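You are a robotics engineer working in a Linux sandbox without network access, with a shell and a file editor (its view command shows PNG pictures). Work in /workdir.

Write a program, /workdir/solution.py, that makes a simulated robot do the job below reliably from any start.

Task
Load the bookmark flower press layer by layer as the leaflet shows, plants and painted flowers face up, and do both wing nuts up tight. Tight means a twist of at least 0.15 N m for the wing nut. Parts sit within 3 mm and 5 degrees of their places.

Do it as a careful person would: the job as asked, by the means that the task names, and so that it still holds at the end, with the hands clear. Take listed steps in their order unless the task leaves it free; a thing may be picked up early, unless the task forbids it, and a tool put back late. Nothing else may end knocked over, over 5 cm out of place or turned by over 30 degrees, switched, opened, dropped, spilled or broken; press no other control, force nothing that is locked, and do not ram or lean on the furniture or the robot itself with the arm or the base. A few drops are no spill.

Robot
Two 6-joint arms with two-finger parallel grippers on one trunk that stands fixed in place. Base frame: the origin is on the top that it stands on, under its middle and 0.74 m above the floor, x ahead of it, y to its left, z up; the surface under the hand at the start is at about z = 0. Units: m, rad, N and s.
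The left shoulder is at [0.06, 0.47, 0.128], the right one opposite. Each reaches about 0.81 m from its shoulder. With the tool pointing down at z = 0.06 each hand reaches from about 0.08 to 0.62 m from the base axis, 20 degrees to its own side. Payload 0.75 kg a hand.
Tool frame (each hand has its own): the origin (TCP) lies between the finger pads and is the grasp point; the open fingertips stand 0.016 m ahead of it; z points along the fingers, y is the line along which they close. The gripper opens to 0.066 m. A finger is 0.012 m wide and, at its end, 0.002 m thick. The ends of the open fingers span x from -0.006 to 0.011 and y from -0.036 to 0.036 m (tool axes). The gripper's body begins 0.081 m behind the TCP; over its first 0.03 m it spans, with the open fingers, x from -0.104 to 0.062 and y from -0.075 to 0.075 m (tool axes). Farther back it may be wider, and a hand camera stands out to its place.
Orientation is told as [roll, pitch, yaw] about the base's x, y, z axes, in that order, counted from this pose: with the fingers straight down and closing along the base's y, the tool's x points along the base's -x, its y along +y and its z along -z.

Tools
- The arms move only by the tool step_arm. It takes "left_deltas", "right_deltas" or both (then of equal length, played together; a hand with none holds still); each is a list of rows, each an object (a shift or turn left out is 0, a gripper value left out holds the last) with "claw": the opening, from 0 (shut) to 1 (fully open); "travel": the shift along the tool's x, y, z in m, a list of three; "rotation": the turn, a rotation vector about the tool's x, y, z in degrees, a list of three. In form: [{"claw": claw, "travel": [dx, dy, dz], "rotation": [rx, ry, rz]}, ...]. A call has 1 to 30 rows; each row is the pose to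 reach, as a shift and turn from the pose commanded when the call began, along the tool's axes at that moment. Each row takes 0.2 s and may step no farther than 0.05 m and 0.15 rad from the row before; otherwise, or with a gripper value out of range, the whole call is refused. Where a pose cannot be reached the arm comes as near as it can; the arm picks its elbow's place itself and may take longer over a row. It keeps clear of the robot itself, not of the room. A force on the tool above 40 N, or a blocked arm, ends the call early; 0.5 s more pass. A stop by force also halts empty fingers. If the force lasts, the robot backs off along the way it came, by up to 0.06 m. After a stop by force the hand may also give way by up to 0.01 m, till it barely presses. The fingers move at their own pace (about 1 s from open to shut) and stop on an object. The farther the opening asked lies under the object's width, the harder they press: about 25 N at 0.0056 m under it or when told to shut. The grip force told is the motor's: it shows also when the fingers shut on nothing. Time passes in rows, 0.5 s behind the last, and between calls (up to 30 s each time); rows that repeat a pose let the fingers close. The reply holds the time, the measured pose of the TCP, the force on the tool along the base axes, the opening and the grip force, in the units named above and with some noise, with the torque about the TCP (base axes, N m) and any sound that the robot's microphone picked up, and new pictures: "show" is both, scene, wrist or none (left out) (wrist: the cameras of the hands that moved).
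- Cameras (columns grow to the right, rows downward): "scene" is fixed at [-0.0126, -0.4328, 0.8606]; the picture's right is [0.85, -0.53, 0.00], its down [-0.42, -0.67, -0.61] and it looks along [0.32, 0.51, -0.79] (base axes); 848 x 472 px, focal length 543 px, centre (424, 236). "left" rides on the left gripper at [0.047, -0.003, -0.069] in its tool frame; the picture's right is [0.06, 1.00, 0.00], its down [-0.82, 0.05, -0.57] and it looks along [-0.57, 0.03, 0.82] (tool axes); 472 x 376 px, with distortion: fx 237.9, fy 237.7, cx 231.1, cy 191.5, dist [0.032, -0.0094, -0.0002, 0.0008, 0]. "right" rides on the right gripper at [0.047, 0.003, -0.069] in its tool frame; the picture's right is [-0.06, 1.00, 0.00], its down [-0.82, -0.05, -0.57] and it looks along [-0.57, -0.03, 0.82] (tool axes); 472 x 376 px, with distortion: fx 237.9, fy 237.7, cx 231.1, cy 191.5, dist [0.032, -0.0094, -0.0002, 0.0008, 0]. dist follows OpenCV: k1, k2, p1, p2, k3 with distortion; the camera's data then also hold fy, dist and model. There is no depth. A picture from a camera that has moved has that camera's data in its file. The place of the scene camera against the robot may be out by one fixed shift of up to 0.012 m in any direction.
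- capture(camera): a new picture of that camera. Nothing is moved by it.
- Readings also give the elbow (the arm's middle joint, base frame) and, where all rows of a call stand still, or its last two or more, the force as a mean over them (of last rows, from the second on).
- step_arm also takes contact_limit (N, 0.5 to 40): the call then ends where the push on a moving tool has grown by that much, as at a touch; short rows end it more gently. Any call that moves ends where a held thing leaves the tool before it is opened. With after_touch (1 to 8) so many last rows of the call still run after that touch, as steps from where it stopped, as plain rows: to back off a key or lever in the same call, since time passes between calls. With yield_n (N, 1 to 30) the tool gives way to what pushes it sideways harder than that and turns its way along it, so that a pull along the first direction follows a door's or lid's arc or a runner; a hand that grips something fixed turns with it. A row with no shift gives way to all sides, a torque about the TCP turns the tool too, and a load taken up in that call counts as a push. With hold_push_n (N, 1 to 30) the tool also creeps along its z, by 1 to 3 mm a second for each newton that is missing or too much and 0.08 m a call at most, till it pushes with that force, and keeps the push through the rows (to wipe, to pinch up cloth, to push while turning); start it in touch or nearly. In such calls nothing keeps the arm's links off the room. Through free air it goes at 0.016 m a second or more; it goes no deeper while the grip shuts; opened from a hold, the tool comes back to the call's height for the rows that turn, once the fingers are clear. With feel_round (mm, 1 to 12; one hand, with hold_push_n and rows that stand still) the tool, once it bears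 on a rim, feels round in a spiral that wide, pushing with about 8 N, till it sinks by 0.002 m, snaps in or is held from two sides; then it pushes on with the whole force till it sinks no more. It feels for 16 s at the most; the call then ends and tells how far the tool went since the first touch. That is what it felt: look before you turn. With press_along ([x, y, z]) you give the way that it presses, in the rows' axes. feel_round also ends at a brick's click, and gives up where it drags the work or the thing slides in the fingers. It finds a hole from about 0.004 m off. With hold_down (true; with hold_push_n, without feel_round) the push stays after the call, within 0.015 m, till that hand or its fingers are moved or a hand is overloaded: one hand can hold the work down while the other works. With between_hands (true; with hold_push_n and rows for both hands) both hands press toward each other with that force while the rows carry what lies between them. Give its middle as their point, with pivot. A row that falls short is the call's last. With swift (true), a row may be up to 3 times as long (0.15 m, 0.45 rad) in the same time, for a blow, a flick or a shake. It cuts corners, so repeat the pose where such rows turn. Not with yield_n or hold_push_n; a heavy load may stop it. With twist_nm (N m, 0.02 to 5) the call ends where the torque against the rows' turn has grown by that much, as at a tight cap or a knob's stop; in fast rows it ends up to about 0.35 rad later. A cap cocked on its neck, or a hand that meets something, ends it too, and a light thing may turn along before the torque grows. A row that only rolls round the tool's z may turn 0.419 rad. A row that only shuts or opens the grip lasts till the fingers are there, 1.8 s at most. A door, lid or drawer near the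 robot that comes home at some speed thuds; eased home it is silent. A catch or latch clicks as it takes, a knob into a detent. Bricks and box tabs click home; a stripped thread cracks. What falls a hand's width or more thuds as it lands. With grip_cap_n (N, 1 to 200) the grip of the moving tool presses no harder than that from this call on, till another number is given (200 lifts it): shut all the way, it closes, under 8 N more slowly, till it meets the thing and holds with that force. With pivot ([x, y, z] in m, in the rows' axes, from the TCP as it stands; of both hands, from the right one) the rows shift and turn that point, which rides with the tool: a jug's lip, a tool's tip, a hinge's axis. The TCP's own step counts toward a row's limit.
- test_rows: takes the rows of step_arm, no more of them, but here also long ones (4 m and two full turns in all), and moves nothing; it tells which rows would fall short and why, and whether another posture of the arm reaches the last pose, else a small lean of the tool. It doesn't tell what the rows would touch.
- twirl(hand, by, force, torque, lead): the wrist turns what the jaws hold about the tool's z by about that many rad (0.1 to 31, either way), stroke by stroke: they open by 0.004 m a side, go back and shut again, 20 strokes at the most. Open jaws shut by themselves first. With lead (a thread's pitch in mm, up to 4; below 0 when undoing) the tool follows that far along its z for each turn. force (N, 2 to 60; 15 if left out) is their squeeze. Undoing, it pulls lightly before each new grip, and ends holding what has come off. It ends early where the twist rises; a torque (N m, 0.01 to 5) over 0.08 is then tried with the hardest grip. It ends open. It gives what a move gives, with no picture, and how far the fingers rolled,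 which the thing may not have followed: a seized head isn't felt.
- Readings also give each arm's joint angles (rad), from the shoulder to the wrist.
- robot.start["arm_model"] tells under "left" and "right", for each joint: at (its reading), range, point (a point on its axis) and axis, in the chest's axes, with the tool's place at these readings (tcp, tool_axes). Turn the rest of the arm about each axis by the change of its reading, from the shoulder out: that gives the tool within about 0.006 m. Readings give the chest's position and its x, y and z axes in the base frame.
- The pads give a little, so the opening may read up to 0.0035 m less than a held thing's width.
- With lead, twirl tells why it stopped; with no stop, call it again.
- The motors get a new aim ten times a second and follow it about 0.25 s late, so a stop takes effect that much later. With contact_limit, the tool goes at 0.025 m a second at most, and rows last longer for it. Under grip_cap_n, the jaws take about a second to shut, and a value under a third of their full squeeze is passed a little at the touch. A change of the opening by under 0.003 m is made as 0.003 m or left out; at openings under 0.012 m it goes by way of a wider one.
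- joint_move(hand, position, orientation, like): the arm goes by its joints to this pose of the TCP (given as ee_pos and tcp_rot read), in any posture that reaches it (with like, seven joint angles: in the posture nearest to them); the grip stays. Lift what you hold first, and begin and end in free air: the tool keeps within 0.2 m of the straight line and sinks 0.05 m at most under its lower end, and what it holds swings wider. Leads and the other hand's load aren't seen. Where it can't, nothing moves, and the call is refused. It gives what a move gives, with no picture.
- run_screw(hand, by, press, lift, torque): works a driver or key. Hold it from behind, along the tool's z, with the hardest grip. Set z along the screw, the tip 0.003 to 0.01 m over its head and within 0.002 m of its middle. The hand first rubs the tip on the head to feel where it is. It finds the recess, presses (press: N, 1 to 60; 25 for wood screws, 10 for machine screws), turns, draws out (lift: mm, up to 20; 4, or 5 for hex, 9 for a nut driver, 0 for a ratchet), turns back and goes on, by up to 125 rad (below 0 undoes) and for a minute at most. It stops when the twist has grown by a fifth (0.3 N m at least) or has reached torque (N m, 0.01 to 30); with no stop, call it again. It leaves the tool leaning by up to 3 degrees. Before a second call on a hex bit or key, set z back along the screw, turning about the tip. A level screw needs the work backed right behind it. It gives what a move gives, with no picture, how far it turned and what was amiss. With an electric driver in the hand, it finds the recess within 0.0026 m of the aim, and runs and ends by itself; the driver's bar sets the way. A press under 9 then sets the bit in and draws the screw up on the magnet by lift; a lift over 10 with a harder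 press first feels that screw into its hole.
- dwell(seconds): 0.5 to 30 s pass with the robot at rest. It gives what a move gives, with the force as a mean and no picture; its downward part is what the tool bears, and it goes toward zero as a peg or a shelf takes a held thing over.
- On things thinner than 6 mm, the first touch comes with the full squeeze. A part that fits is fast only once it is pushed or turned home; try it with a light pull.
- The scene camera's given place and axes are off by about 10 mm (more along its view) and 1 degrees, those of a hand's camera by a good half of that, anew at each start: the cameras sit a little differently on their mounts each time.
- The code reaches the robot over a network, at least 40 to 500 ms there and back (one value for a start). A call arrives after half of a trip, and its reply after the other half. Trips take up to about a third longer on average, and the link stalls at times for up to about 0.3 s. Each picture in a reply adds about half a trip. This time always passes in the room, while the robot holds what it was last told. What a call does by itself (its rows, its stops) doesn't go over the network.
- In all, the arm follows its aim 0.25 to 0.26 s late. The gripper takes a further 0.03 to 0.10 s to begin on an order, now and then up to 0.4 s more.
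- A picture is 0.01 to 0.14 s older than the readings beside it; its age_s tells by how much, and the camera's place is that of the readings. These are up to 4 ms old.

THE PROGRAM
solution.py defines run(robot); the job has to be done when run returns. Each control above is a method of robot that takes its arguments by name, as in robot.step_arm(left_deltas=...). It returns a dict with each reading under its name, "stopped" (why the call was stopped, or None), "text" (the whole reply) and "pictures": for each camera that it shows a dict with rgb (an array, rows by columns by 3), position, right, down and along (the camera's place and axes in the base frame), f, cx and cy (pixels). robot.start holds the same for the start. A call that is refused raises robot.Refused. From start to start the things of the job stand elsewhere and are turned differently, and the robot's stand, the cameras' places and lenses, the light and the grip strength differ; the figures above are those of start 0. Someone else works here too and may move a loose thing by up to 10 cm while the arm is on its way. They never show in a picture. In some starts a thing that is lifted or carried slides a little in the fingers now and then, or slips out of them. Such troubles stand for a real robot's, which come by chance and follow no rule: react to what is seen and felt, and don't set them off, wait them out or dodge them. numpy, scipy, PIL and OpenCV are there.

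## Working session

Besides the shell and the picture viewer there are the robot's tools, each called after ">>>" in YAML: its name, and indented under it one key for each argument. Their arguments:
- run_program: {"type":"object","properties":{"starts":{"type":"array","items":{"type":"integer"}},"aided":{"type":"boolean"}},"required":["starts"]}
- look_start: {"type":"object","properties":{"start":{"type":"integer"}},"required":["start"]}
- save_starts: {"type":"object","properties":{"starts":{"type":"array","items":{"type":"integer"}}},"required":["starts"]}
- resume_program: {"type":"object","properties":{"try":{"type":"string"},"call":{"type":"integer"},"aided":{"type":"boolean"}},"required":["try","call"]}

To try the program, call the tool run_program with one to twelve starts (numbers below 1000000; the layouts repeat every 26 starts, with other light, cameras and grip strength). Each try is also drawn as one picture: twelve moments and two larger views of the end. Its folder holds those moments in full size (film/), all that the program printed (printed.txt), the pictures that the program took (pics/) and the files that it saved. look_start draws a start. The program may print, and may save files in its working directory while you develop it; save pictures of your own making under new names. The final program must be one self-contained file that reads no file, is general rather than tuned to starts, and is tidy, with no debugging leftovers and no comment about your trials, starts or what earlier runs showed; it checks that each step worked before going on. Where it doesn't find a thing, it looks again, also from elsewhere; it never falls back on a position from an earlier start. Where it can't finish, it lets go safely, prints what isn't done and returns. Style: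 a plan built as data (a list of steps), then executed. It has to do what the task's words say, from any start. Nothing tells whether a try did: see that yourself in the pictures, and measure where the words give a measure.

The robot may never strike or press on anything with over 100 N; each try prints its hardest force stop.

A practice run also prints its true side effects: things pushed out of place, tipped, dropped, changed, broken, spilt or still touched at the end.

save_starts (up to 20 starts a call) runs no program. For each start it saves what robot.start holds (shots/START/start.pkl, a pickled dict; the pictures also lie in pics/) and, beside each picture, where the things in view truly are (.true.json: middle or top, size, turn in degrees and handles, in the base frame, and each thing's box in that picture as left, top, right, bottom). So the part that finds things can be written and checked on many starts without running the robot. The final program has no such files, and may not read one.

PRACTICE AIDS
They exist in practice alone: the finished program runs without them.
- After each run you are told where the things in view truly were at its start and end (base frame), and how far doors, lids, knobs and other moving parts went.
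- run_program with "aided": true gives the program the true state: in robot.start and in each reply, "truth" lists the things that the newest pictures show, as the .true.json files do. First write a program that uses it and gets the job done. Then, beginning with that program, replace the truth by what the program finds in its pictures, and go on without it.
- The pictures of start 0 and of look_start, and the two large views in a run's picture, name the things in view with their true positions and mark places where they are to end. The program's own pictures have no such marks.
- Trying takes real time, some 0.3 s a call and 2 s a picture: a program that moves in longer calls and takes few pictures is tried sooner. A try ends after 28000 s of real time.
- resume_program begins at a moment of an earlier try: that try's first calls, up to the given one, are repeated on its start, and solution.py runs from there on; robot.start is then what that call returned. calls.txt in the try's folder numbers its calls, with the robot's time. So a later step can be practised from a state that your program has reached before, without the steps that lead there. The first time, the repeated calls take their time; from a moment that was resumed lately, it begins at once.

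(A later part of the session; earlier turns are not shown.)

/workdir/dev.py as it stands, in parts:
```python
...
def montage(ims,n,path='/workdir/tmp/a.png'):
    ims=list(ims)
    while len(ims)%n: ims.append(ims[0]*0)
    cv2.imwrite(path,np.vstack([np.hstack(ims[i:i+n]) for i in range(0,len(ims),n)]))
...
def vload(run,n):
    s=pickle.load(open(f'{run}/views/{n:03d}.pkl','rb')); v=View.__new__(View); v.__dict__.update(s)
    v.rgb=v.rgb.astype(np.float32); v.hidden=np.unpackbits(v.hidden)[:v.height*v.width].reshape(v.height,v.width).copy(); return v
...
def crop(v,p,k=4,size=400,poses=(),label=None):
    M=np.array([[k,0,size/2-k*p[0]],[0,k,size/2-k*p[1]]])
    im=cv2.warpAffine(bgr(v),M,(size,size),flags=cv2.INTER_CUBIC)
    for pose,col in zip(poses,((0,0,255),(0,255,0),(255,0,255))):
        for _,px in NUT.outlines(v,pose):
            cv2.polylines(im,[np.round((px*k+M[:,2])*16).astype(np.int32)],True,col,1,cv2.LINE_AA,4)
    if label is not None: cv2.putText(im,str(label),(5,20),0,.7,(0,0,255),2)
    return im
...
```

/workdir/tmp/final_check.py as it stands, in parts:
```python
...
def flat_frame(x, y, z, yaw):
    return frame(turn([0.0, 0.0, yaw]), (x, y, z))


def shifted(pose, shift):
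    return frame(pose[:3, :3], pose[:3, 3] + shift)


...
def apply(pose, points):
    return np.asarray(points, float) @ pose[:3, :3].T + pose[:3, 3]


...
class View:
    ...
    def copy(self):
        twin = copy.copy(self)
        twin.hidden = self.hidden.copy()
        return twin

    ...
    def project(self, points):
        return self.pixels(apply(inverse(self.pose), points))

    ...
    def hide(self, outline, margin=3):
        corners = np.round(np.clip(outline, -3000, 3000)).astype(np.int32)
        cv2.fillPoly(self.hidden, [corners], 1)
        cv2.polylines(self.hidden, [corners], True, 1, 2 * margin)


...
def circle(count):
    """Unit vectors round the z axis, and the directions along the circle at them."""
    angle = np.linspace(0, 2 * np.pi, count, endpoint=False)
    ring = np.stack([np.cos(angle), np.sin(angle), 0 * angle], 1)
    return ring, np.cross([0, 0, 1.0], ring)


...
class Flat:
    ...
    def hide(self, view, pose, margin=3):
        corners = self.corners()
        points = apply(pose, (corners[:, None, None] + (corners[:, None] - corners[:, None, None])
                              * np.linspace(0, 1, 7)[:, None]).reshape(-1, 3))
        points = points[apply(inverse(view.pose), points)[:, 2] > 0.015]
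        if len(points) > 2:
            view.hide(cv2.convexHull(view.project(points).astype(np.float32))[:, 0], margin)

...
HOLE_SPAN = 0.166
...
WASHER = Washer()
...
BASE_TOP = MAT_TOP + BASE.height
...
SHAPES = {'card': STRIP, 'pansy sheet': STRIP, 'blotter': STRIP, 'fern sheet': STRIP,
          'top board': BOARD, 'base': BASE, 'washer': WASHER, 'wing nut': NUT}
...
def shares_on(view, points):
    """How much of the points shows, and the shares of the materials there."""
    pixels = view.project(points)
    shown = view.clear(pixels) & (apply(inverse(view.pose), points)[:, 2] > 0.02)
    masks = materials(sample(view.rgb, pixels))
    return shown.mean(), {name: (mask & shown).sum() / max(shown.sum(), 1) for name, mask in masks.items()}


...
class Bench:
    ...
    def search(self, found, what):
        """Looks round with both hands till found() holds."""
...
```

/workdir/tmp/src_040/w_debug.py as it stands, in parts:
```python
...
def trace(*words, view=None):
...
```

```bash
cd /workdir && sed -n 288,304p runs/040_start208/trace.txt | cut -c1-170; grep -B3 -A6 "lift off" runs/040_start207/trace.txt | tail -10 | cut -c1-170;  grep -B3 -A6 "lift off" runs/040_start206/trace.txt | cut -c1-170
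```

```text
c252 t459 v89 look right n 1216 surprise [ 0.189  0.004 -0.01  -0.55  -0.686 -0.104] odd 1 tool [-14.8 -81.6  96. ]
c252 t459 held [  0.1   0.1  -0.3  -0.1 -10.2   2.4] 0.97
c253 t460 settle 1 worst 0.88
c254 t0 v90 look right n 1185 surprise [-0.   0.  -1.  -1.   1.5 -0.9] odd 11 tool [-14.7 -81.5  90.7]
c254 t0 held [-0.1 -0.1  0.2  5.6 -0.1  1. ] 0.97
c256 t0 v91 look right n 1181 surprise [ 0.1 -0.1  0.8  0.6 -1.5  1.2] odd 8 tool [-14.7 -81.8  87.3]
c256 t0 held [ -0.7  -0.    0.3  -2.1 -46.9  -1.5] 0.99
c256 t0 dipped [-0.7 -0.  -1. ] [60.7 30.8] [-2.7 -4.6  1.6]
c257 t465 v92 look right n 1216 surprise [0.1 0.2 0.2 1.2 0.4 0.1] odd 2 tool [-15.2 -82.  113.7]
c257 t465 lift off 0.19
c259 t473 v93 look right n 1718 surprise [-0.3 -0.3  0.2  0.4  1.   0.9] odd 2 tool [ -7.5 -87.2  83.9]
c259 t473 held [  -2.4    0.1    0.6    3.6 -155.5   -5.5] 0.87
c259 t473 started [ 7.6 -8.8 -4.8] [ 29.4 227.8] [3.8 1.8 1.6] 0.07016827174718454
c259 t473 press [-19.4   0.5] 0.83 [-19.1  -1.3] 89.95 0.27 ['0.00', '0.27']
c261 t480 v94 look left n 1242 surprise [-0.1 -0.1  0.3  0.9 -1.4  1.2] odd 1 tool [-13.9  82.4  93.9]
c261 t480 press [-19.4  -2.2] 0.79 [-19.   -2.7] 89.61 0.97 ['0.97', '0.97']
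c262 t481 settle 1 worst 0.47
c377 t0 held [-0.5  0.   0.1 -6.1 -3.7  7. ] 1.00
c377 t0 dipped [ 2.6 -0.8 -1.5] [-10.9  -0.5] [ 3.5 -3.9  6.8]
c378 t813 v147 look left n 1644 surprise [ 0.2 -0.1 -0.2 -0.1  0.4 -0.9] odd 2 tool [-12.4  81.  109.8]
c378 t813 lift off 0.13
c380 t820 v148 look left n 1162 surprise [ 0.3  0.1  0.1 -0.1  1.1  0.3] odd 1 tool [-7.1 83.8 85.9]
c380 t820 held [ 0.  -0.1  0.   3.6 14.1 -3.8] 0.97
c380 t820 started [ 6.5  1.9 -2.1] [-17.   -0.4] [-4.8  8.8 -1.9] 0.05731044453123468
c380 t820 press [-11.6   1.8] 1.00 [-11.6   1.8] 87.60 0.00 ['0.00', '0.00']
c382 t827 v149 look right n 888 surprise [-0.1  0.   0.2 -2.  -1.4 -0.3] odd 2 tool [-15.2 -80.   91.5]
c382 t827 press [-10.8   1.8] 0.96 [-11.    1.8] 87.63 0.40 ['0.40', '0.40', '0.37']
c413 t0 held [ -0.8  -0.   -0.2   2.5 -50.1  -0.4] 0.94
c413 t0 dipped [-0.1  0.4 -1. ] [ -9.2 -55.9] [-3.4  3.7  1. ]
c414 t848 v160 look left n 1678 surprise [-0.112 -0.019 -0.054  0.258  0.228  0.354] odd 1 tool [-17.1  82.3 114.3]
c414 t848 lift off 0.48
c416 t855 v161 look left n 937 surprise [ 0.195  0.253 -0.2    0.639  0.699  0.375] odd 0 tool [-15.6  81.7  86. ]
c416 t855 held [  0.4  -0.3  -1.1  12.5  68.5 -11.7] 1.00
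c416 t855 started [-0.1  0.4 -1.6] [-8.8  7.7] [-0.8  1.2  1.5] -0.046708991273001016
c418 t862 v162 look right n 1070 surprise [ 0.1  0.   0.4 -0.7 -0.3 -2. ] odd 2 tool [-16.  -83.2  94.9]
c418 t862 press [-16.7  -1. ] 0.97 [-16.7  -1. ] 89.16 0.63 ['0.63', '0.63', '0.57']
c419 t864 settle 1 worst 0.84
```

```bash
cd /workdir && python -c "
from dev import *
ims=[]
for r,n in [(208,91),(208,92),(208,93),(207,146),(207,147),(207,148),(206,159),(206,160),(206,161)]:
    v=vload('runs/040_start%d'%r,n); ims.append(crop(v,v.project(apply(v.tool,[0,0,.02])),2.2,440,label='%d v%d'%(r,n)))
montage(ims,3)
"
```

```text
(no output)
```

View /workdir/tmp/a.png

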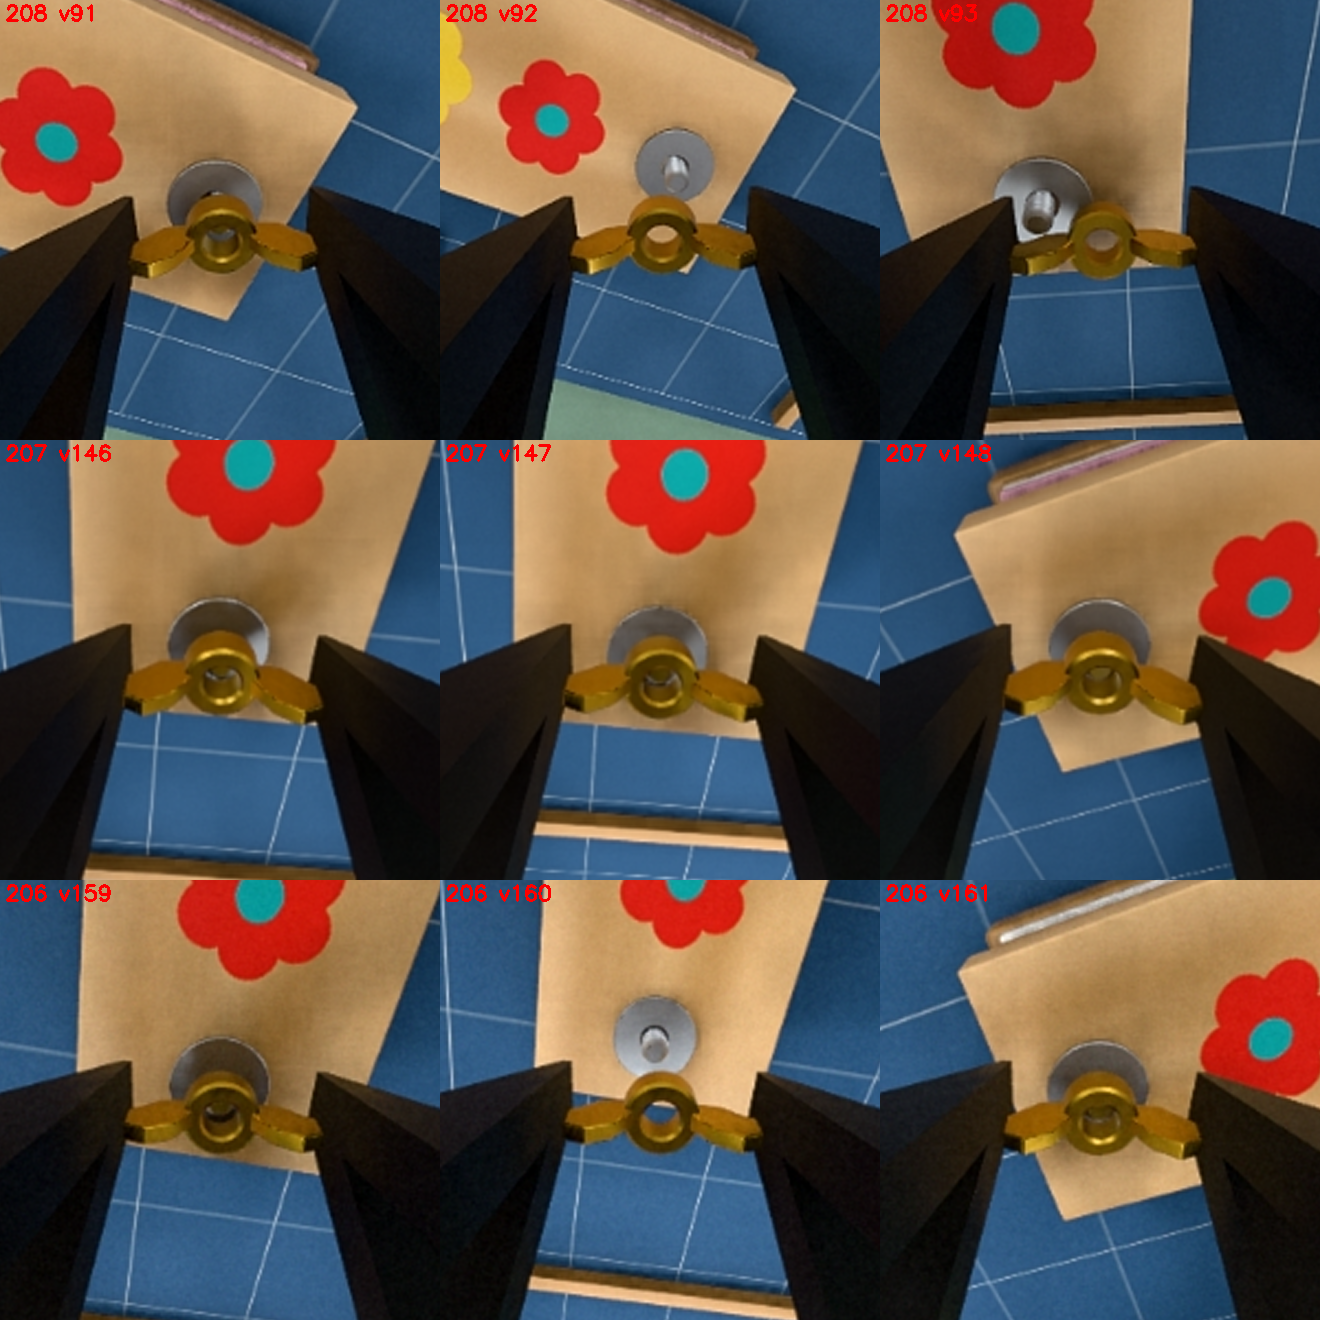

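```bash
cd /workdir && cat src/f_find.py; grep -n "def fit_outline" -A45 src/d_edges.py
```

```text
# ---------------------------------------------------------------- finding parts

SHAPES = {'card': STRIP, 'pansy sheet': STRIP, 'blotter': STRIP, 'fern sheet': STRIP,
          'top board': BOARD, 'base': BASE, 'washer': WASHER, 'wing nut': NUT}
RAIL_TOP, BOARD_TOP = 0.017, 0.058
ON_MAT = np.array([0.01, 0.01, 1e-5, 1e-4, 1e-4, 0.1])


class Part:
    """A thing that was seen: what it is, its pose over the mat, the share of its outline that fits, and the picture."""

    def __init__(self, kind, pose, share, view, guesses=()):
        self.kind, self.shape, self.pose, self.share = kind, SHAPES[kind], pose, share
        self.view, self.guesses = view, list(guesses)

    @property
    def middle(self):
        return apply(self.pose, np.mean(self.shape.box, 0))


def distinct(parts):
    """The parts, without those that are only a poorer fit of another."""
    parts = sorted(parts, key=lambda part: -part.share)
    return [part for rank, part in enumerate(parts)
            if all(np.linalg.norm(part.middle - better.middle) > 0.015 for better in parts[:rank])]


def materials(rgb):
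    """Masks of what the colours may be made of."""
    shape = rgb.shape[:-1]
    hsv = cv2.cvtColor(np.asarray(rgb, np.float32).reshape(-1, 1, 3) / 255, cv2.COLOR_RGB2HSV).reshape(*shape, 3)
    hue, colour, light = hsv[..., 0], hsv[..., 1], hsv[..., 2]
    glaring = light > 0.88
    bleached = glaring & (np.asarray(rgb)[..., 1] > 0.96 * 255 * light)

    def hues(low, high):
        return (hue - low) % 360 < high - low

    return {'ground': is_mat(rgb) | (is_table(rgb) & (colour > 0.1) & (colour < 0.4)),
            'wood': (hues(20, np.select([bleached, glaring], [68, 59], 42)) & (colour < 0.7) & (light > 0.25)
                     & (colour > np.select([bleached, glaring], [0.04, 0.2], 0.28))),
            'pink': hues(295, 370) & (colour > np.where(glaring, 0.04, 0.12)) & (colour < 0.42) & (light > 0.35),
            'white': (colour < 0.21) & (light > 0.42),
            'blank': glaring & (colour <= 0.04),
            'grey': (colour < 0.22) & (light > 0.25),
            'steel': (colour < 0.22) & (light > 0.25) & ~is_table(rgb),
            'green': (hues(75, 150) & (colour > 0.28)) | (hues(68, 120) & (colour > 0.15) & glaring),
            'violet': (hues(250, 345) & (colour > 0.42) & (light > 0.3)) | (hues(250, 303) & (colour > 0.2) & glaring),
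            'brass': hues(39, 68) & (colour > 0.62) & (light > 0.14),
            'paint': (((hues(-15, 14) | hues(45, 65)) & (colour > 0.6) & (light > 0.4))
                      | (hues(-15, 14) & (colour > 0.3) & glaring))}


class TopView:
    """A picture laid out flat at one height, as seen from above."""

    def __init__(self, view, z, step, reach):
        height = view.pose[2, 3] - z
        self.middle = view.pose[:2, 3] + 0.8 * height * view.pose[:2, 2]
        self.step, self.size = step, 2 * int(min(reach, 2.2 * height) / step)
        self.spots = self.place(np.stack(np.meshgrid(*[np.arange(self.size)] * 2), -1))
        points = np.concatenate([self.spots, np.full((self.size, self.size, 1), z)], -1)
        pixels = view.project(points).astype(np.float32)
        self.rgb = cv2.remap(view.rgb, pixels[..., 0], pixels[..., 1], cv2.INTER_LINEAR)
        self.clear = view.clear(pixels) & (apply(inverse(view.pose), points)[..., 2] > 0.02)
        self.clear &= np.linalg.norm(self.spots - view.pose[:2, 3], axis=-1) < 2.6 * height

    def place(self, cells):
        return self.middle + (np.asarray(cells) - self.size / 2) * self.step

    def oblongs(self, evidence, half):
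        """Places and yaws of oblongs of this size; evidence is above zero on them and below it on the ground."""
        image = np.dstack([evidence, np.maximum(evidence, 0)]).astype(np.float32) * self.clear[..., None]
        inner = tuple(int(n) | 1 for n in 2 * half / self.step)
        outer = tuple(n + 2 * int(0.008 / self.step) for n in inner)
        best, yaws = np.zeros(evidence.shape, np.float32), np.zeros(evidence.shape)
        for yaw in range(0, 180, 5):
            matrix = cv2.getRotationMatrix2D((self.size / 2, self.size / 2), yaw, 1)
            turned = cv2.warpAffine(image, matrix, evidence.shape)
            inside = cv2.boxFilter(turned, -1, inner, normalize=False, borderType=cv2.BORDER_CONSTANT)
            around = cv2.boxFilter(turned[..., 1], -1, outer, normalize=False, borderType=cv2.BORDER_CONSTANT)
            score = (inside[..., 0] - 1.5 * (around - inside[..., 1])) / np.prod(inner)
            score = cv2.warpAffine(score, matrix, evidence.shape, flags=cv2.WARP_INVERSE_MAP | cv2.INTER_LINEAR)
            yaws[score > best] = np.radians(yaw)
            best = np.maximum(best, score)
        found = []
        while best.max() > 0.25 and len(found) < 5:
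            at = np.unravel_index(best.argmax(), best.shape)
            found.append((*self.spots[at], yaws[at]))
            local = (self.spots - self.spots[at]) @ turn([0, 0, yaws[at]])[:2, :2]
            best[(np.abs(local) < half * [1.7, 1.5]).all(-1)] = 0
        return found


def shares_on(view, points):
    """How much of the points shows, and the shares of the materials there."""
    pixels = view.project(points)
    shown = view.clear(pixels) & (apply(inverse(view.pose), points)[:, 2] > 0.02)
    masks = materials(sample(view.rgb, pixels))
    return shown.mean(), {name: (mask & shown).sum() / max(shown.sum(), 1) for name, mask in masks.items()}


def is_grained(view, pose):
    """Whether a slab's face is streaked along its length, as wood is and card is not."""
    x, y = np.meshgrid(np.linspace(-0.06, 0.06, 32), np.linspace(-0.021, 0.021, 15), indexing='ij')
    pixels = view.project(apply(pose, np.stack([x, y, 0 * x], -1))).reshape(8, 4, 15, 2)
    whole = view.clear(pixels).all((1, 2))
    if whole.sum() < 3:
        return False
    profiles = np.log(sample(view.rgb, pixels[whole]).sum(-1).mean(1) + 1).T
    smooth = np.vander(y[0], 3) @ np.polyfit(y[0], profiles, 2)
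    return np.median((profiles - smooth).std(0)) > 0.035


def slab_kind(view, pose):
    """What a slab is, told by its face; None where too little of it shows."""
    shown, share = shares_on(view, apply(pose, STRIP.face()))
    if shown < 0.5:
        return None
    if share['white'] > 0.35 and max(share['green'], share['violet']) > 0.04:
        return 'fern sheet' if share['green'] > share['violet'] else 'pansy sheet'
    if share['pink'] > 0.75 or (share['white'] > 0.5 and share['pink'] + share['blank'] > 0.97):
        return 'blotter'
    if share['wood'] + share['blank'] > 0.5 and share['paint'] > 0.03:
        return 'top board'
    return 'card' if share['wood'] > 0.8 else None


def has_bolts(view, pose, stack_top):
    """Whether a slab at this pose has the bolts standing on it."""
    press = flat_frame(*pose[:2, 3], BASE_TOP, yaw_of(pose))
    looks = [shares_on(view, apply(press, shaft)) for shaft in Bolts(stack_top).shafts()]
    return any(shown > 0.5 and share['grey'] > 0.6 for shown, share in looks)


def fit_lying(views, shape, guess):
    """The pose of a flat part that lies still, laid level where it is so, and the share of its outline that fits."""
    pose, share, cover = fit_outline(views, shape, guess, np.array([0.01, 0.01, 0.008, 0.08, 0.08, 0.1]))
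    levels = np.array([BOARD_TOP, RAIL_TOP, MAT_TOP, 0.0]) + shape.height
    level = levels[np.abs(levels - pose[2, 3]).argmin()]
    if abs(level - pose[2, 3]) < 0.002 + 3 * np.sqrt(cover[2, 2]):
        eye = views[0].pose[:3, 3]
        middle = eye + (pose[:3, 3] - eye) * (level - eye[2]) / (pose[2, 3] - eye[2])
        flat, flat_share, _ = fit_outline(views, shape, flat_frame(*middle, yaw_of(pose)),
                                          np.array([0.005, 0.005, 1e-5, 1e-4, 1e-4, 0.05]), (5, 3, 2, 1.5))
        if flat_share > share - 0.08:
            return flat, flat_share
    return pose, share


def fit_leaning(views, shape, guess):
    """Like fit_lying, but the part may also lean steeply against something."""
    pose, share = fit_lying(views, shape, guess)
    if share > 0.88:
        return pose, share
    if shape is WASHER:
        spread, reaches = np.array([0.01, 0.01, 0.008, 0.4, 0.4, 0.4]), (10, 6, 3, 2, 1.5)
        starts = [frame(turn(0.7 * way), guess[:3, 3]) for way in circle(8)[0]]
    else:
        spread, reaches = np.array([0.02, 0.02, 0.02, 0.3, 0.15, 0.15]), (24, 16, 10, 6, 3, 2, 1.5)
        starts = [guess @ frame(turn([roll, pitch, 0])) for roll in (0, 0.5, -0.5) for pitch in (0, 0.2, -0.2)]
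    fits = [fit_outline(views, shape, start, spread, reaches, guess)[:2] for start in starts]
    leaning = max(fits, key=lambda fit: fit[1])
    return leaning if leaning[1] > share + 0.12 and leaning[0][2, 2] > 0.1 else (pose, share)


def fit_held(view, shape, held):
    """How a part sits in the fingers, searched from how it sat before, and the share of its outline that fits."""
    pinch = frame(None, (0.003, 0, 0.011))
    if shape is WASHER:
        spread, pitches, enough = np.array([0.001, 0.001, 0.001, 0.03, 0.2, 0.02]), (0, -0.3, 0.3, -0.6, 0.6), 0.9
    else:
        spread, pitches, enough = np.array([0.004, 0.001, 0.005, 0.03, 0.06, 0.02]), (0, 0.12, -0.12, 0.26, -0.26), 0.7
    fits = []
    for slide in ((0, 0, 0), (0, 0, 0.003), (-0.006, 0, 0.002), (0.006, 0, 0.002)):
        for pitch in pitches:
            guess = view.tool @ pinch @ frame(turn([0, pitch, 0]), slide) @ inverse(pinch) @ held
            pose, share, _ = fit_outline([view], shape, guess, spread * (1 + any(slide)), (8, 4, 2, 1.5), view.tool)
            fits.append((inverse(view.tool) @ pose, share))
            if share > enough:
                break
        best = max(fits, key=lambda fit: fit[1] - 0.15 * angle_between(fit[0][:3, 2], held[:3, 2]))
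        if best[1] > 0.7:
            break
    return best


def slab_guesses(view, z):
    above = TopView(view, z, 0.002, 0.42)
    masks = materials(above.rgb)
    faces = (masks['wood'] | masks['paint'], masks['pink'], masks['white'] | masks['green'] | masks['violet'])
    return [flat_frame(x, y, z, yaw) for face in faces
            for x, y, yaw in above.oblongs(1.0 * face - (masks['ground'] & ~face), STRIP.half + 0.001)]


def find_slabs(view, floor, fit=fit_lying):
    """The boards and sheets that a picture shows lying at about this height."""
    parts = []
    for guess in slab_guesses(view, floor + 0.008):
        kind = slab_kind(view, guess)
        if kind is None:
            continue
        pose, share = fit([view], SHAPES[kind], guess)
        if share > 0.6 and -0.002 < pose[2, 3] < 0.09 and slab_kind(view, pose) == kind:
            if kind != 'card' or not is_grained(view, pose):
                parts.append(Part(kind, pose, share, view))
    return distinct(parts)


def find_leaning_slabs(view, floor):
    return distinct(find_slabs(view, floor, fit_leaning) + find_slabs(view, floor + 0.02, fit_leaning))


def find_presses(view, kind, stack_top):
    """The poses at which a picture shows the press with this kind of layer on top."""
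    for guess in slab_guesses(view, stack_top):
        if slab_kind(view, guess) == ('card' if kind == 'base' else kind):
            pose, share, _ = fit_outline([view], SHAPES[kind], guess, ON_MAT)
            if share > 0.5 and has_bolts(view, pose, stack_top):
                yield flat_frame(*pose[:2, 3], BASE_TOP, np.pi / 2 + wrap(yaw_of(pose) - np.pi / 2, np.pi))


def is_washer(view, pose):
    """Whether the picture shows steel where a washer at this pose would be, but not in its hole or round it."""
    hole, face, around = (shares_on(view, apply(pose, radius * circle(32)[0]))[1]['steel']
                          for radius in (0.0012, 0.0068, 0.014))
    return hole < 0.7 and face > 0.8 and around < 0.4


def find_washers(view, floor, fit=fit_lying, least=0.55):
    above = TopView(view, floor + 0.004, 0.001, 0.25)
    grey = np.float32(materials(above.rgb)['steel'] & above.clear)
    radius = np.hypot(*np.meshgrid(*[np.arange(-16, 17)] * 2))
    face, around = (radius > 4) & (radius < 8.6), (radius > 12) & (radius < 16)
    score = cv2.filter2D(grey, -1, np.float32(face / face.sum() - around / around.sum()))
    parts = []
    for _ in range(6):
        at = np.unravel_index(score.argmax(), score.shape)
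        if score[at] < least:
            break
        score[np.linalg.norm(above.spots - above.spots[at], axis=-1) < 0.015] = 0
        pose, share = fit([view], WASHER, flat_frame(*above.spots[at], floor + 0.004, 0))
        if share > 0.6 and -0.004 < pose[2, 3] < 0.07 and is_washer(view, pose):
            parts.append(Part('washer', pose, share, view))
    return parts


def find_leaning_washers(view, floor):
    return find_washers(view, floor, fit_leaning, 0.3)


NUT_SPREAD = np.array([0.006, 0.006, 0.006, 0.3, 0.3, 0.3])


def brass_blobs(view):
    """For each patch of brass its pixels: as they are, and with the pale glare that adjoins them."""
    soft = cv2.GaussianBlur(view.rgb, (0, 0), 0.7)
    brass = materials(soft)['brass'] & (view.hidden == 0)
    patches, count = ndimage.label(ndimage.binary_dilation(brass, iterations=2))
    warm, _ = ndimage.label(brass | ((brassiness(soft) > 0.2) & (view.hidden == 0)))
    for number in range(1, count + 1):
        patch = brass & (patches == number)
        if patch.sum() >= 15:
            yield [np.argwhere(mask)[:, ::-1].astype(float) for mask in (patch, np.isin(warm, warm[patch]))]


def fit_nut(views, guesses):
    """The best of the fits from these guesses: the pose and the share of its outline that fits."""
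    fits = [fit_outline(views, NUT, guess, NUT_SPREAD, (6, 4, 3, 2, 2))[:2] for guess in guesses]
    return max(fits, key=lambda fit: fit[1], default=(None, 0.0))


def is_brass(view, pose):
    """Whether the picture is brass-coloured where a nut at this pose would show."""
    colours = view.rgb[(NUT.mask(view, pose) > 0) & (view.hidden == 0)]
    least = np.where(brassiness(colours) > 0.6, 0.57, 0.645)
    yellow = (colours[:, 1] - colours[:, 2] > least * (colours[:, 0] - colours[:, 2])) & (brassiness(colours) > 0.2)
    return len(colours) > 20 and yellow.mean() > 0.45


def find_nuts(view, floor):
    parts = []
    for blobs in brass_blobs(view):
        if np.linalg.norm(view.on_level(blobs[0].mean(0), floor) - view.pose[:3, 3]) < 0.42:
            guesses = [guess for blob in blobs for guess in NUT.guesses(view, blob, floor, 4)]
            pose, share = fit_nut([view], guesses)
            if share > 0.55 and is_brass(view, pose):
                parts.append(Part('wing nut', pose, share, view, guesses))
    return distinct(parts)
95:def fit_outline(views, shape, guess, spread, reaches=(10, 6, 3, 2, 1.5), axes=None):
96-    """The pose of a shape, the share of its visible outline that fits, and the covariance.
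97-
98-    spread says how far the guess may be out, along and about the given axes (the mat's, if left out).
99-    """
100-    basis = np.kron(np.eye(2), np.eye(3) if axes is None else axes[:3, :3])
101-    pose, cover, error, shown = guess, np.diag(np.square(spread)), np.zeros(0), 0
102-    for reach in reaches:
103-        found = [shape.find(view, pose, reach) for view in views]
104-        weights = np.concatenate([part[3] for part in found])
105-        shown = len(weights)
106-        if np.count_nonzero(weights) < 10:
107-            return pose, 0.0, cover
108-
109-        def errors(state):
110-            return weights * np.concatenate([((view.project(apply(state, points)) - spots) * normals).sum(1)
111-                                             for view, (points, spots, normals, _) in zip(views, found)])
112-        pose, cover = robust_fit(errors, pose, nudged, POSE_STEPS, [reach / 3, reach / 4],
113-                                 lambda p: difference(p, guess) @ basis / spread)
114-        error = errors(pose)[weights > 0] / np.sqrt(weights[weights > 0])
115-    return pose, float((np.abs(error) < 0.8).sum()) / max(shown, 30), cover
116-
117-
118-def circle(count):
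119-    """Unit vectors round the z axis, and the directions along the circle at them."""
120-    angle = np.linspace(0, 2 * np.pi, count, endpoint=False)
121-    ring = np.stack([np.cos(angle), np.sin(angle), 0 * angle], 1)
122-    return ring, np.cross([0, 0, 1.0], ring)
123-
124-
125-NO_EDGES = (np.zeros((0, 3)), np.zeros((0, 2)), np.zeros((0, 2)), np.zeros(0))
126-
127-
128-class Flat:
129-    """A flat part with holes. Its frame: the middle of the top face, x along it, z up."""
130-
131-    half, height, holes = np.zeros(2), 0.0, np.zeros((1, 3))
132-
133-    def corners(self):
134-        return np.array([[x * self.half[0], y * self.half[1], z] for z in (0, -self.height)
135-                         for x, y in ((-1, -1), (1, -1), (1, 1), (-1, 1))])
136-
137-    @property
138-    def box(self):
139-        return np.r_[-self.half, -self.height], np.r_[self.half, 0.0]
140-
```

```bash
cd /workdir && cat src/b_view.py; sed -n 1,150p src/d_edges.py
```

```text
# ---------------------------------------------------------------- pictures

class View:
    """One picture with its lens; pose is the camera's frame (right, down, along) on the mat."""

    def __init__(self, picture, tint=(1.0, 1.0, 1.0)):
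        self.rgb = np.minimum(np.asarray(picture['rgb'])[..., :3] / tint, 255 / max(*tint, 1)).astype(np.float32)
        self.height, self.width = self.rgb.shape[:2]
        self.focal = np.array([picture['f'], picture.get('fy', picture['f'])], float)
        self.centre = np.array([picture['cx'], picture['cy']], float) - 0.5
        self.dist = np.array(picture.get('dist', np.zeros(5)), float)
        axes = np.array([picture['right'], picture['down'], picture['along']], float).T
        self.told = frame(Rotation.from_matrix(axes).as_matrix(), picture['position'])
        self.pose = self.told
        self.hidden = np.zeros((self.height, self.width), np.uint8)

    def copy(self):
        twin = copy.copy(self)
        twin.hidden = self.hidden.copy()
        return twin

    def _distort(self, xy):
        k1, k2, p1, p2, k3 = self.dist
        x, y = xy[..., 0], xy[..., 1]
        r2 = np.minimum(x * x + y * y, 2.5)
        gain = 1 + r2 * (k1 + r2 * (k2 + r2 * k3))
        return np.stack([x * gain + 2 * p1 * x * y + p2 * (r2 + 2 * x * x),
                         y * gain + p1 * (r2 + 2 * y * y) + 2 * p2 * x * y], -1)

    def pixels(self, points):
        """Where points given in the camera's frame show."""
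        points = np.asarray(points, float)
        return self._distort(points[..., :2] / np.maximum(points[..., 2:], 1e-3)) * self.focal + self.centre

    def project(self, points):
        return self.pixels(apply(inverse(self.pose), points))

    def rays(self, pixels):
        """Directions in the camera's frame, with a depth of one."""
        seen = (np.asarray(pixels, float) - self.centre) / self.focal
        xy = seen.copy()
        for _ in range(5):
            xy += seen - self._distort(xy)
        return np.concatenate([xy, np.ones_like(xy[..., :1])], -1)

    def on_level(self, pixels, z):
        rays = self.rays(pixels) @ self.pose[:3, :3].T
        return self.pose[:3, 3] + rays * (z - self.pose[2, 3]) / np.minimum(rays[..., 2:], -1e-3)

    def inside(self, pixels, margin=2):
        return ((pixels >= margin) & (pixels <= [self.width - 1 - margin, self.height - 1 - margin])).all(-1)

    def clear(self, pixels):
        """Which pixels lie in the picture and are not hidden."""
        at = np.clip(np.round(pixels), 0, [self.width - 1, self.height - 1]).astype(int)
        return self.inside(pixels) & (self.hidden[at[..., 1], at[..., 0]] == 0)

    def hide(self, outline, margin=3):
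        corners = np.round(np.clip(outline, -3000, 3000)).astype(np.int32)
        cv2.fillPoly(self.hidden, [corners], 1)
        cv2.polylines(self.hidden, [corners], True, 1, 2 * margin)


def sample(image, pixels):
    """Bilinear reading of an image at pixel places of any shape."""
    where = [pixels[..., 1], pixels[..., 0]]
    if image.ndim == 2:
        return ndimage.map_coordinates(image, where, output=np.float32, order=1, mode='nearest')
    return np.stack([sample(image[..., k], pixels) for k in range(image.shape[2])], -1)


def blueness(rgb):
    return (rgb[..., 2] - rgb[..., 0]) / (rgb[..., 2] + rgb[..., 0] + 20.0)


def is_mat(rgb):
    return (blueness(rgb) > 0.2) & (rgb[..., 2] > 1.1 * rgb[..., 1]) & (rgb[..., 1] > 1.15 * rgb[..., 0])


def is_table(rgb):
    return (rgb[..., 1] > 1.07 * rgb[..., 0]) & (rgb[..., 1] > 1.0 * rgb[..., 2]) & (rgb[..., 2] > 0.75 * rgb[..., 1])


def colour_cast(picture):
    """By what factors a camera tints red, green and blue, told by the table's pale green."""
    red, green, blue = np.asarray(picture['rgb'], float)[..., :3].reshape(-1, 3).T
    table = (red > 0.6 * green) & (red < 0.92 * green) & (blue > 0.65 * green) & (blue < 1.03 * green)
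    table &= (green > 70) & (green < 250)
    if table.sum() < 2000:
        return np.ones(3)
    ratios = np.median(np.c_[red, green, blue][table] / green[table, None], 0)
    return np.clip(ratios / [0.8, 1.0, 0.88], 0.88, 1.12)


def dimness(picture):
    """By what factor a camera's pictures are too dark, told by the mat."""
    rgb = np.asarray(picture['rgb'], float)[..., :3]
    blue = rgb[is_mat(rgb), 2]
    return np.clip(np.median(blue) / 90, 0.6, 1) if len(blue) > 2000 else 1.0


def line_points(view):
    """Points on the mat's thin pale lines, with the direction across the line at each."""
    image = view.rgb[..., 0] + 0.5 * view.rgb[..., 1]
    dx, dy, dxx, dxy, dyy = (ndimage.gaussian_filter(image, 1.2, order=order)
                             for order in ((0, 1), (1, 0), (0, 2), (1, 1), (2, 0)))
    bend = (dxx + dyy) / 2 - np.hypot((dxx - dyy) / 2, dxy)
    rows, cols = np.nonzero(bend < -1.3)
    at = rows, cols
    angle = 0.5 * np.arctan2(2 * dxy[at], dxx[at] - dyy[at]) + np.pi / 2
    across = np.stack([np.cos(angle), np.sin(angle)], 1)
    offset = -(dx[at] * across[:, 0] + dy[at] * across[:, 1]) / bend[at]
    points = np.stack([cols, rows], 1) + offset[:, None] * across
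    keep = (np.abs(offset) < 0.55) & view.inside(points, 4) & (dxx[at] + dyy[at] - bend[at] > 0.4 * bend[at])
    points, across = points[keep], across[keep]
    soft = cv2.GaussianBlur(view.rgb, (0, 0), 0.8)
    one, two = sample(soft, points + 4 * across), sample(soft, points - 4 * across)
    keep = (np.minimum(blueness(one), blueness(two)) > 0.17) & (np.minimum(one[:, 2], two[:, 2]) > 35)
    keep &= np.abs(one[:, 2] - two[:, 2]) < 0.12 * (one[:, 2] + two[:, 2])
    return points[keep], across[keep]


# ---------------------------------------------------------------- fitting outlines

def normals_in(view, pose, points, along, outward):
    """Pixels of outline points (pose: the thing in the camera's frame) and the outward normals there."""
    pixels = view.pixels(apply(pose, points))
    tangent = unit(view.pixels(apply(pose, points + 1e-4 * along)) - pixels)
    normals = tangent[:, ::-1] * [1, -1]
    side = ((view.pixels(apply(pose, points + 1e-4 * outward)) - pixels) * normals).sum(1)
    return pixels, normals * np.where(side < 0, -1, 1)[:, None]


def find_edges(image, pixels, normals, reach, inner=None, outer=None):
    """The sharpest edge along each normal, and its steepness.

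    In a grey image only rises count. inner(colours) and outer(colours) weigh an edge by what lies next to it.
    """
    offsets = np.arange(-reach - 3.0, reach + 3.01, 0.5)
    profile = sample(image, pixels[:, None] + offsets[None, :, None] * normals[:, None])
    rise = 2 * ndimage.gaussian_filter1d(profile, 1.2, axis=1, order=1)
    if image.ndim == 3:
        rise = np.linalg.norm(rise, axis=2) / np.sqrt(3)
    peaks = (rise[:, 5:-5] >= rise[:, 4:-6]) & (rise[:, 5:-5] >= rise[:, 6:-4])
    worth = peaks * rise[:, 5:-5] * (1 - 0.5 * (offsets[5:-5] / (reach + 1)) ** 2)
    if inner is not None:
        worth = worth * inner(profile[:, :-10])
    if outer is not None:
        worth = worth * outer(profile[:, 10:])
    rows, best = np.arange(len(worth)), worth.argmax(1) + 5
    before, peak, after = rise[rows, best - 1], rise[rows, best], rise[rows, best + 1]
    between = np.clip((after - before) / np.maximum(2 * (2 * peak - before - after), 1e-6), -0.5, 0.5)
    return pixels + (offsets[best] + 0.5 * between)[:, None] * normals, worth.max(1)


def finger_outline(gap, side):
    """The corners of one finger's outline as its camera sees it, in the tool's frame."""
    corners = np.array([[0.01395, 0.01558, -0.014], [0.0083, 0.001, 0.016], [0.0083, 0.0, 0.016],
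                        [-0.0019, 0.0, 0.016], [-0.01593, 0.00393, -0.024]])
    corners[:, 1] = (corners[:, 1] + gap / 2) * side
    return corners


def finger_edges(gap, side):
    corners = finger_outline(gap, side)
    points, along, outward = [], [], []
    for start, count, out in ((0, 14, (1, 0, 0)), (2, 10, (0, -side, 0)), (3, 16, (0, -side, 0))):
        run = corners[start + 1] - corners[start]
        points.append(corners[start] + np.outer(np.linspace(0.15, 0.85, count), run))
        along.append(np.tile(unit(run), (count, 1)))
        outward.append(np.tile(out, (count, 1)))
    return [np.vstack(part).astype(float) for part in (points, along, outward)]


def hide_fingers(view, mount, gap):
    for side in (-1, 1):
        corners = finger_outline(gap, side)
        top = corners[1] + np.outer(np.linspace(2.4, 0, 8), corners[0] - corners[1])
        bottom = corners[3] + np.outer(np.linspace(0, 2.4, 8), corners[4] - corners[3])
        pixels = view.pixels(apply(inverse(mount), np.vstack([top, corners[2], bottom])))
        view.hide(np.vstack([pixels, [view.centre + [side * 900, 900]]]))


def fit_mount(shots, told):
    """The camera's true frame in the tool's, from (view, finger gap) pairs; its covariance; the share that fits."""
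    spread = np.array([0.008, 0.008, 0.012, 0.012, 0.012, 0.012])
    models = [(view, finger_edges(gap, side)) for view, gap in shots for side in (-1, 1)]

    def fitted(mount, found, width):
        def errors(pose):
            return np.concatenate([((view.pixels(apply(inverse(pose), model[0])) - spots) * normals).sum(1)[good]
                                   for (view, model), (spots, normals, good) in zip(models, found)])
        mount, cover = robust_fit(errors, mount, nudged, POSE_STEPS, width, lambda p: difference(p, told) / spread)
        return mount, cover, errors(mount)

    found = []
    shifts = np.stack(np.meshgrid(np.arange(-70, 71, 2), np.arange(-70, 71, 2)), -1).reshape(-1, 1, 2)
    for view, model in models:
        pixels, normals = normals_in(view, inverse(told), *model)
        light = np.clip(cv2.GaussianBlur(view.rgb.max(2), (0, 0), 1.0), 45, 85)
        score = (sample(light, pixels + shifts + 3 * normals) - sample(light, pixels + shifts - 3 * normals)).sum(1)
        found.append((pixels + shifts[score.argmax()], normals, np.ones(len(pixels), bool)))
    mount, cover, error = fitted(told, found, [50, 20, 8, 4])
    for reach in (6, 4, 2, 2):
        found = []
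        for view, model in models:
            pixels, normals = normals_in(view, inverse(mount), *model)
            light = view.rgb.max(2)
            spots, rise = find_edges(np.minimum(light, 95) if reach > 2 else light, pixels, normals, reach)
            found.append((spots, normals, (rise > 6) & view.inside(spots)))
        mount, cover, error = fitted(mount, found, [reach / 4] * 2)
    return mount, cover, float((np.abs(error) < 0.8).sum()) / (40 * len(models))


def fit_outline(views, shape, guess, spread, reaches=(10, 6, 3, 2, 1.5), axes=None):
    """The pose of a shape, the share of its visible outline that fits, and the covariance.

    spread says how far the guess may be out, along and about the given axes (the mat's, if left out).
    """
    basis = np.kron(np.eye(2), np.eye(3) if axes is None else axes[:3, :3])
    pose, cover, error, shown = guess, np.diag(np.square(spread)), np.zeros(0), 0
    for reach in reaches:
        found = [shape.find(view, pose, reach) for view in views]
        weights = np.concatenate([part[3] for part in found])
        shown = len(weights)
        if np.count_nonzero(weights) < 10:
            return pose, 0.0, cover

        def errors(state):
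            return weights * np.concatenate([((view.project(apply(state, points)) - spots) * normals).sum(1)
                                             for view, (points, spots, normals, _) in zip(views, found)])
        pose, cover = robust_fit(errors, pose, nudged, POSE_STEPS, [reach / 3, reach / 4],
                                 lambda p: difference(p, guess) @ basis / spread)
        error = errors(pose)[weights > 0] / np.sqrt(weights[weights > 0])
    return pose, float((np.abs(error) < 0.8).sum()) / max(shown, 30), cover


def circle(count):
    """Unit vectors round the z axis, and the directions along the circle at them."""
    angle = np.linspace(0, 2 * np.pi, count, endpoint=False)
    ring = np.stack([np.cos(angle), np.sin(angle), 0 * angle], 1)
    return ring, np.cross([0, 0, 1.0], ring)


NO_EDGES = (np.zeros((0, 3)), np.zeros((0, 2)), np.zeros((0, 2)), np.zeros(0))


class Flat:
    """A flat part with holes. Its frame: the middle of the top face, x along it, z up."""

    half, height, holes = np.zeros(2), 0.0, np.zeros((1, 3))

    def corners(self):
        return np.array([[x * self.half[0], y * self.half[1], z] for z in (0, -self.height)
                         for x, y in ((-1, -1), (1, -1), (1, 1), (-1, 1))])

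    @property
    def box(self):
        return np.r_[-self.half, -self.height], np.r_[self.half, 0.0]

    def mouths(self):
        """Where the bolts go in."""
        return self.holes - [0, 0, self.height]

    def rim(self, eye, points, along, outward):
        """Edge points with their weights; a wall that shows too narrow to be told apart counts by its middle."""
        sight = eye - points
        depth = np.linalg.norm(np.cross(sight, along), axis=1) * np.linalg.norm(sight, axis=1)
        wall = self.height * (sight * outward).sum(1) / depth
        narrow = (wall > 0) & (wall < 0.008)
```

```bash
cd /workdir && cat > tmp/t_e.py <<'EOF'
import re
from dev import *
top=BASE_TOP+sum(SHAPES[k].height for k in ['card','pansy sheet','blotter','card','fern sheet','blotter','top board'])
def test(v,seat,rise):
    v=v.copy()
    WASHER.hide(v,shifted(seat,rise),4)
    pts=np.vstack([r*circle(24)[0] for r in (0.004,0.007)])
    shown,sh=shares_on(v,apply(seat,pts))
    return '%.2f/%.2f/%.2f'%(shown,sh['steel'],sh['wood'])
for run in sorted(glob.glob('runs/03[689]_*')+glob.glob('runs/040_*')):
    press=None; n=None; dip=None
    out=[]
    for l in open(run+'/trace.txt'):
        m=re.search(r'press \[.*?\] [\d.]+ \[(.*?)\] ([\d.-]+) ([\d.]+)',l)
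        if m and float(m.group(3))>=.4: press=flat_frame(*np.array(m.group(1).split(),float)/1e3,BASE_TOP,np.radians(float(m.group(2))))
        m=re.search(r' v(\d+) look (\w+)',l)
        if m: n=int(m.group(1)); end=1 if m.group(2)=='left' else -1
        if 'dipped' in l:
            dip=vload(run,n)
            b=apply(press,[end*HOLE_SPAN/2,0,0]); seat=flat_frame(*b[:2],top+WASHER.height,0)
            out.append('hang~'+test(dip,shifted(seat,[0,0,-.024]),[0,0,.024]))
        if 'lift off' in l:
            v=vload(run,n)
            out.append('LIFT(v%d %s) '%(n,l.split()[-1])+test(v,seat,(v.tool-dip.tool)[:3,3]))
    print(run[5:],*out)
EOF
python tmp/t_e.py
```

```text
036_start174 hang~0.15/0.00/1.00 hang~0.15/0.00/1.00
036_start178 hang~0.10/0.00/1.00 hang~0.15/0.00/1.00
036_start179 hang~0.15/0.00/1.00 hang~0.25/0.00/1.00
038_start179 hang~0.15/0.00/1.00 LIFT(v16 0.74) 0.15/1.00/0.00
039_start179 hang~0.17/0.00/1.00 LIFT(v16 0.80) 0.33/1.00/0.00 hang~0.10/0.00/1.00 LIFT(v21 0.81) 0.15/1.00/0.00 hang~0.10/0.00/1.00 LIFT(v26 0.83) 0.15/1.00/0.00 hang~0.10/0.00/1.00 LIFT(v31 0.25) 0.15/0.00/1.00
040_start200 hang~0.17/0.00/1.00 hang~0.15/0.00/1.00
040_start201 hang~0.12/0.00/1.00 hang~0.12/0.00/1.00
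040_start202 hang~0.15/0.00/1.00 hang~0.17/0.00/1.00
040_start203 hang~0.10/0.00/1.00 hang~0.23/0.00/1.00
040_start204 hang~0.08/0.00/1.00 hang~0.17/0.00/1.00 LIFT(v153 0.89) 0.35/1.00/0.00 hang~0.15/0.00/1.00
040_start205 hang~0.21/0.00/1.00 hang~0.10/0.00/1.00 LIFT(v154 0.74) 0.15/1.00/0.00 hang~0.02/0.00/1.00 LIFT(v159 0.79) 0.10/1.00/0.00 hang~0.10/0.00/1.00
040_start206 hang~0.31/0.00/1.00 hang~0.06/0.00/1.00 LIFT(v160 0.48) 0.19/1.00/0.00
040_start207 hang~0.10/0.00/1.00 LIFT(v92 0.89) 0.25/1.00/0.00 hang~0.06/0.00/1.00 hang~0.19/0.00/1.00 LIFT(v147 0.13) 0.25/0.00/1.00
040_start208 hang~0.15/0.00/1.00 LIFT(v92 0.19) 0.29/0.50/0.43 hang~0.10/0.00/1.00 hang~0.25/0.00/1.00
040_start209 hang~0.15/0.00/1.00 hang~0.12/0.00/1.00
040_start210 hang~0.10/0.00/1.00 hang~0.15/0.00/1.00
040_start211 hang~0.10/0.00/1.00 hang~0.17/0.00/1.00
```

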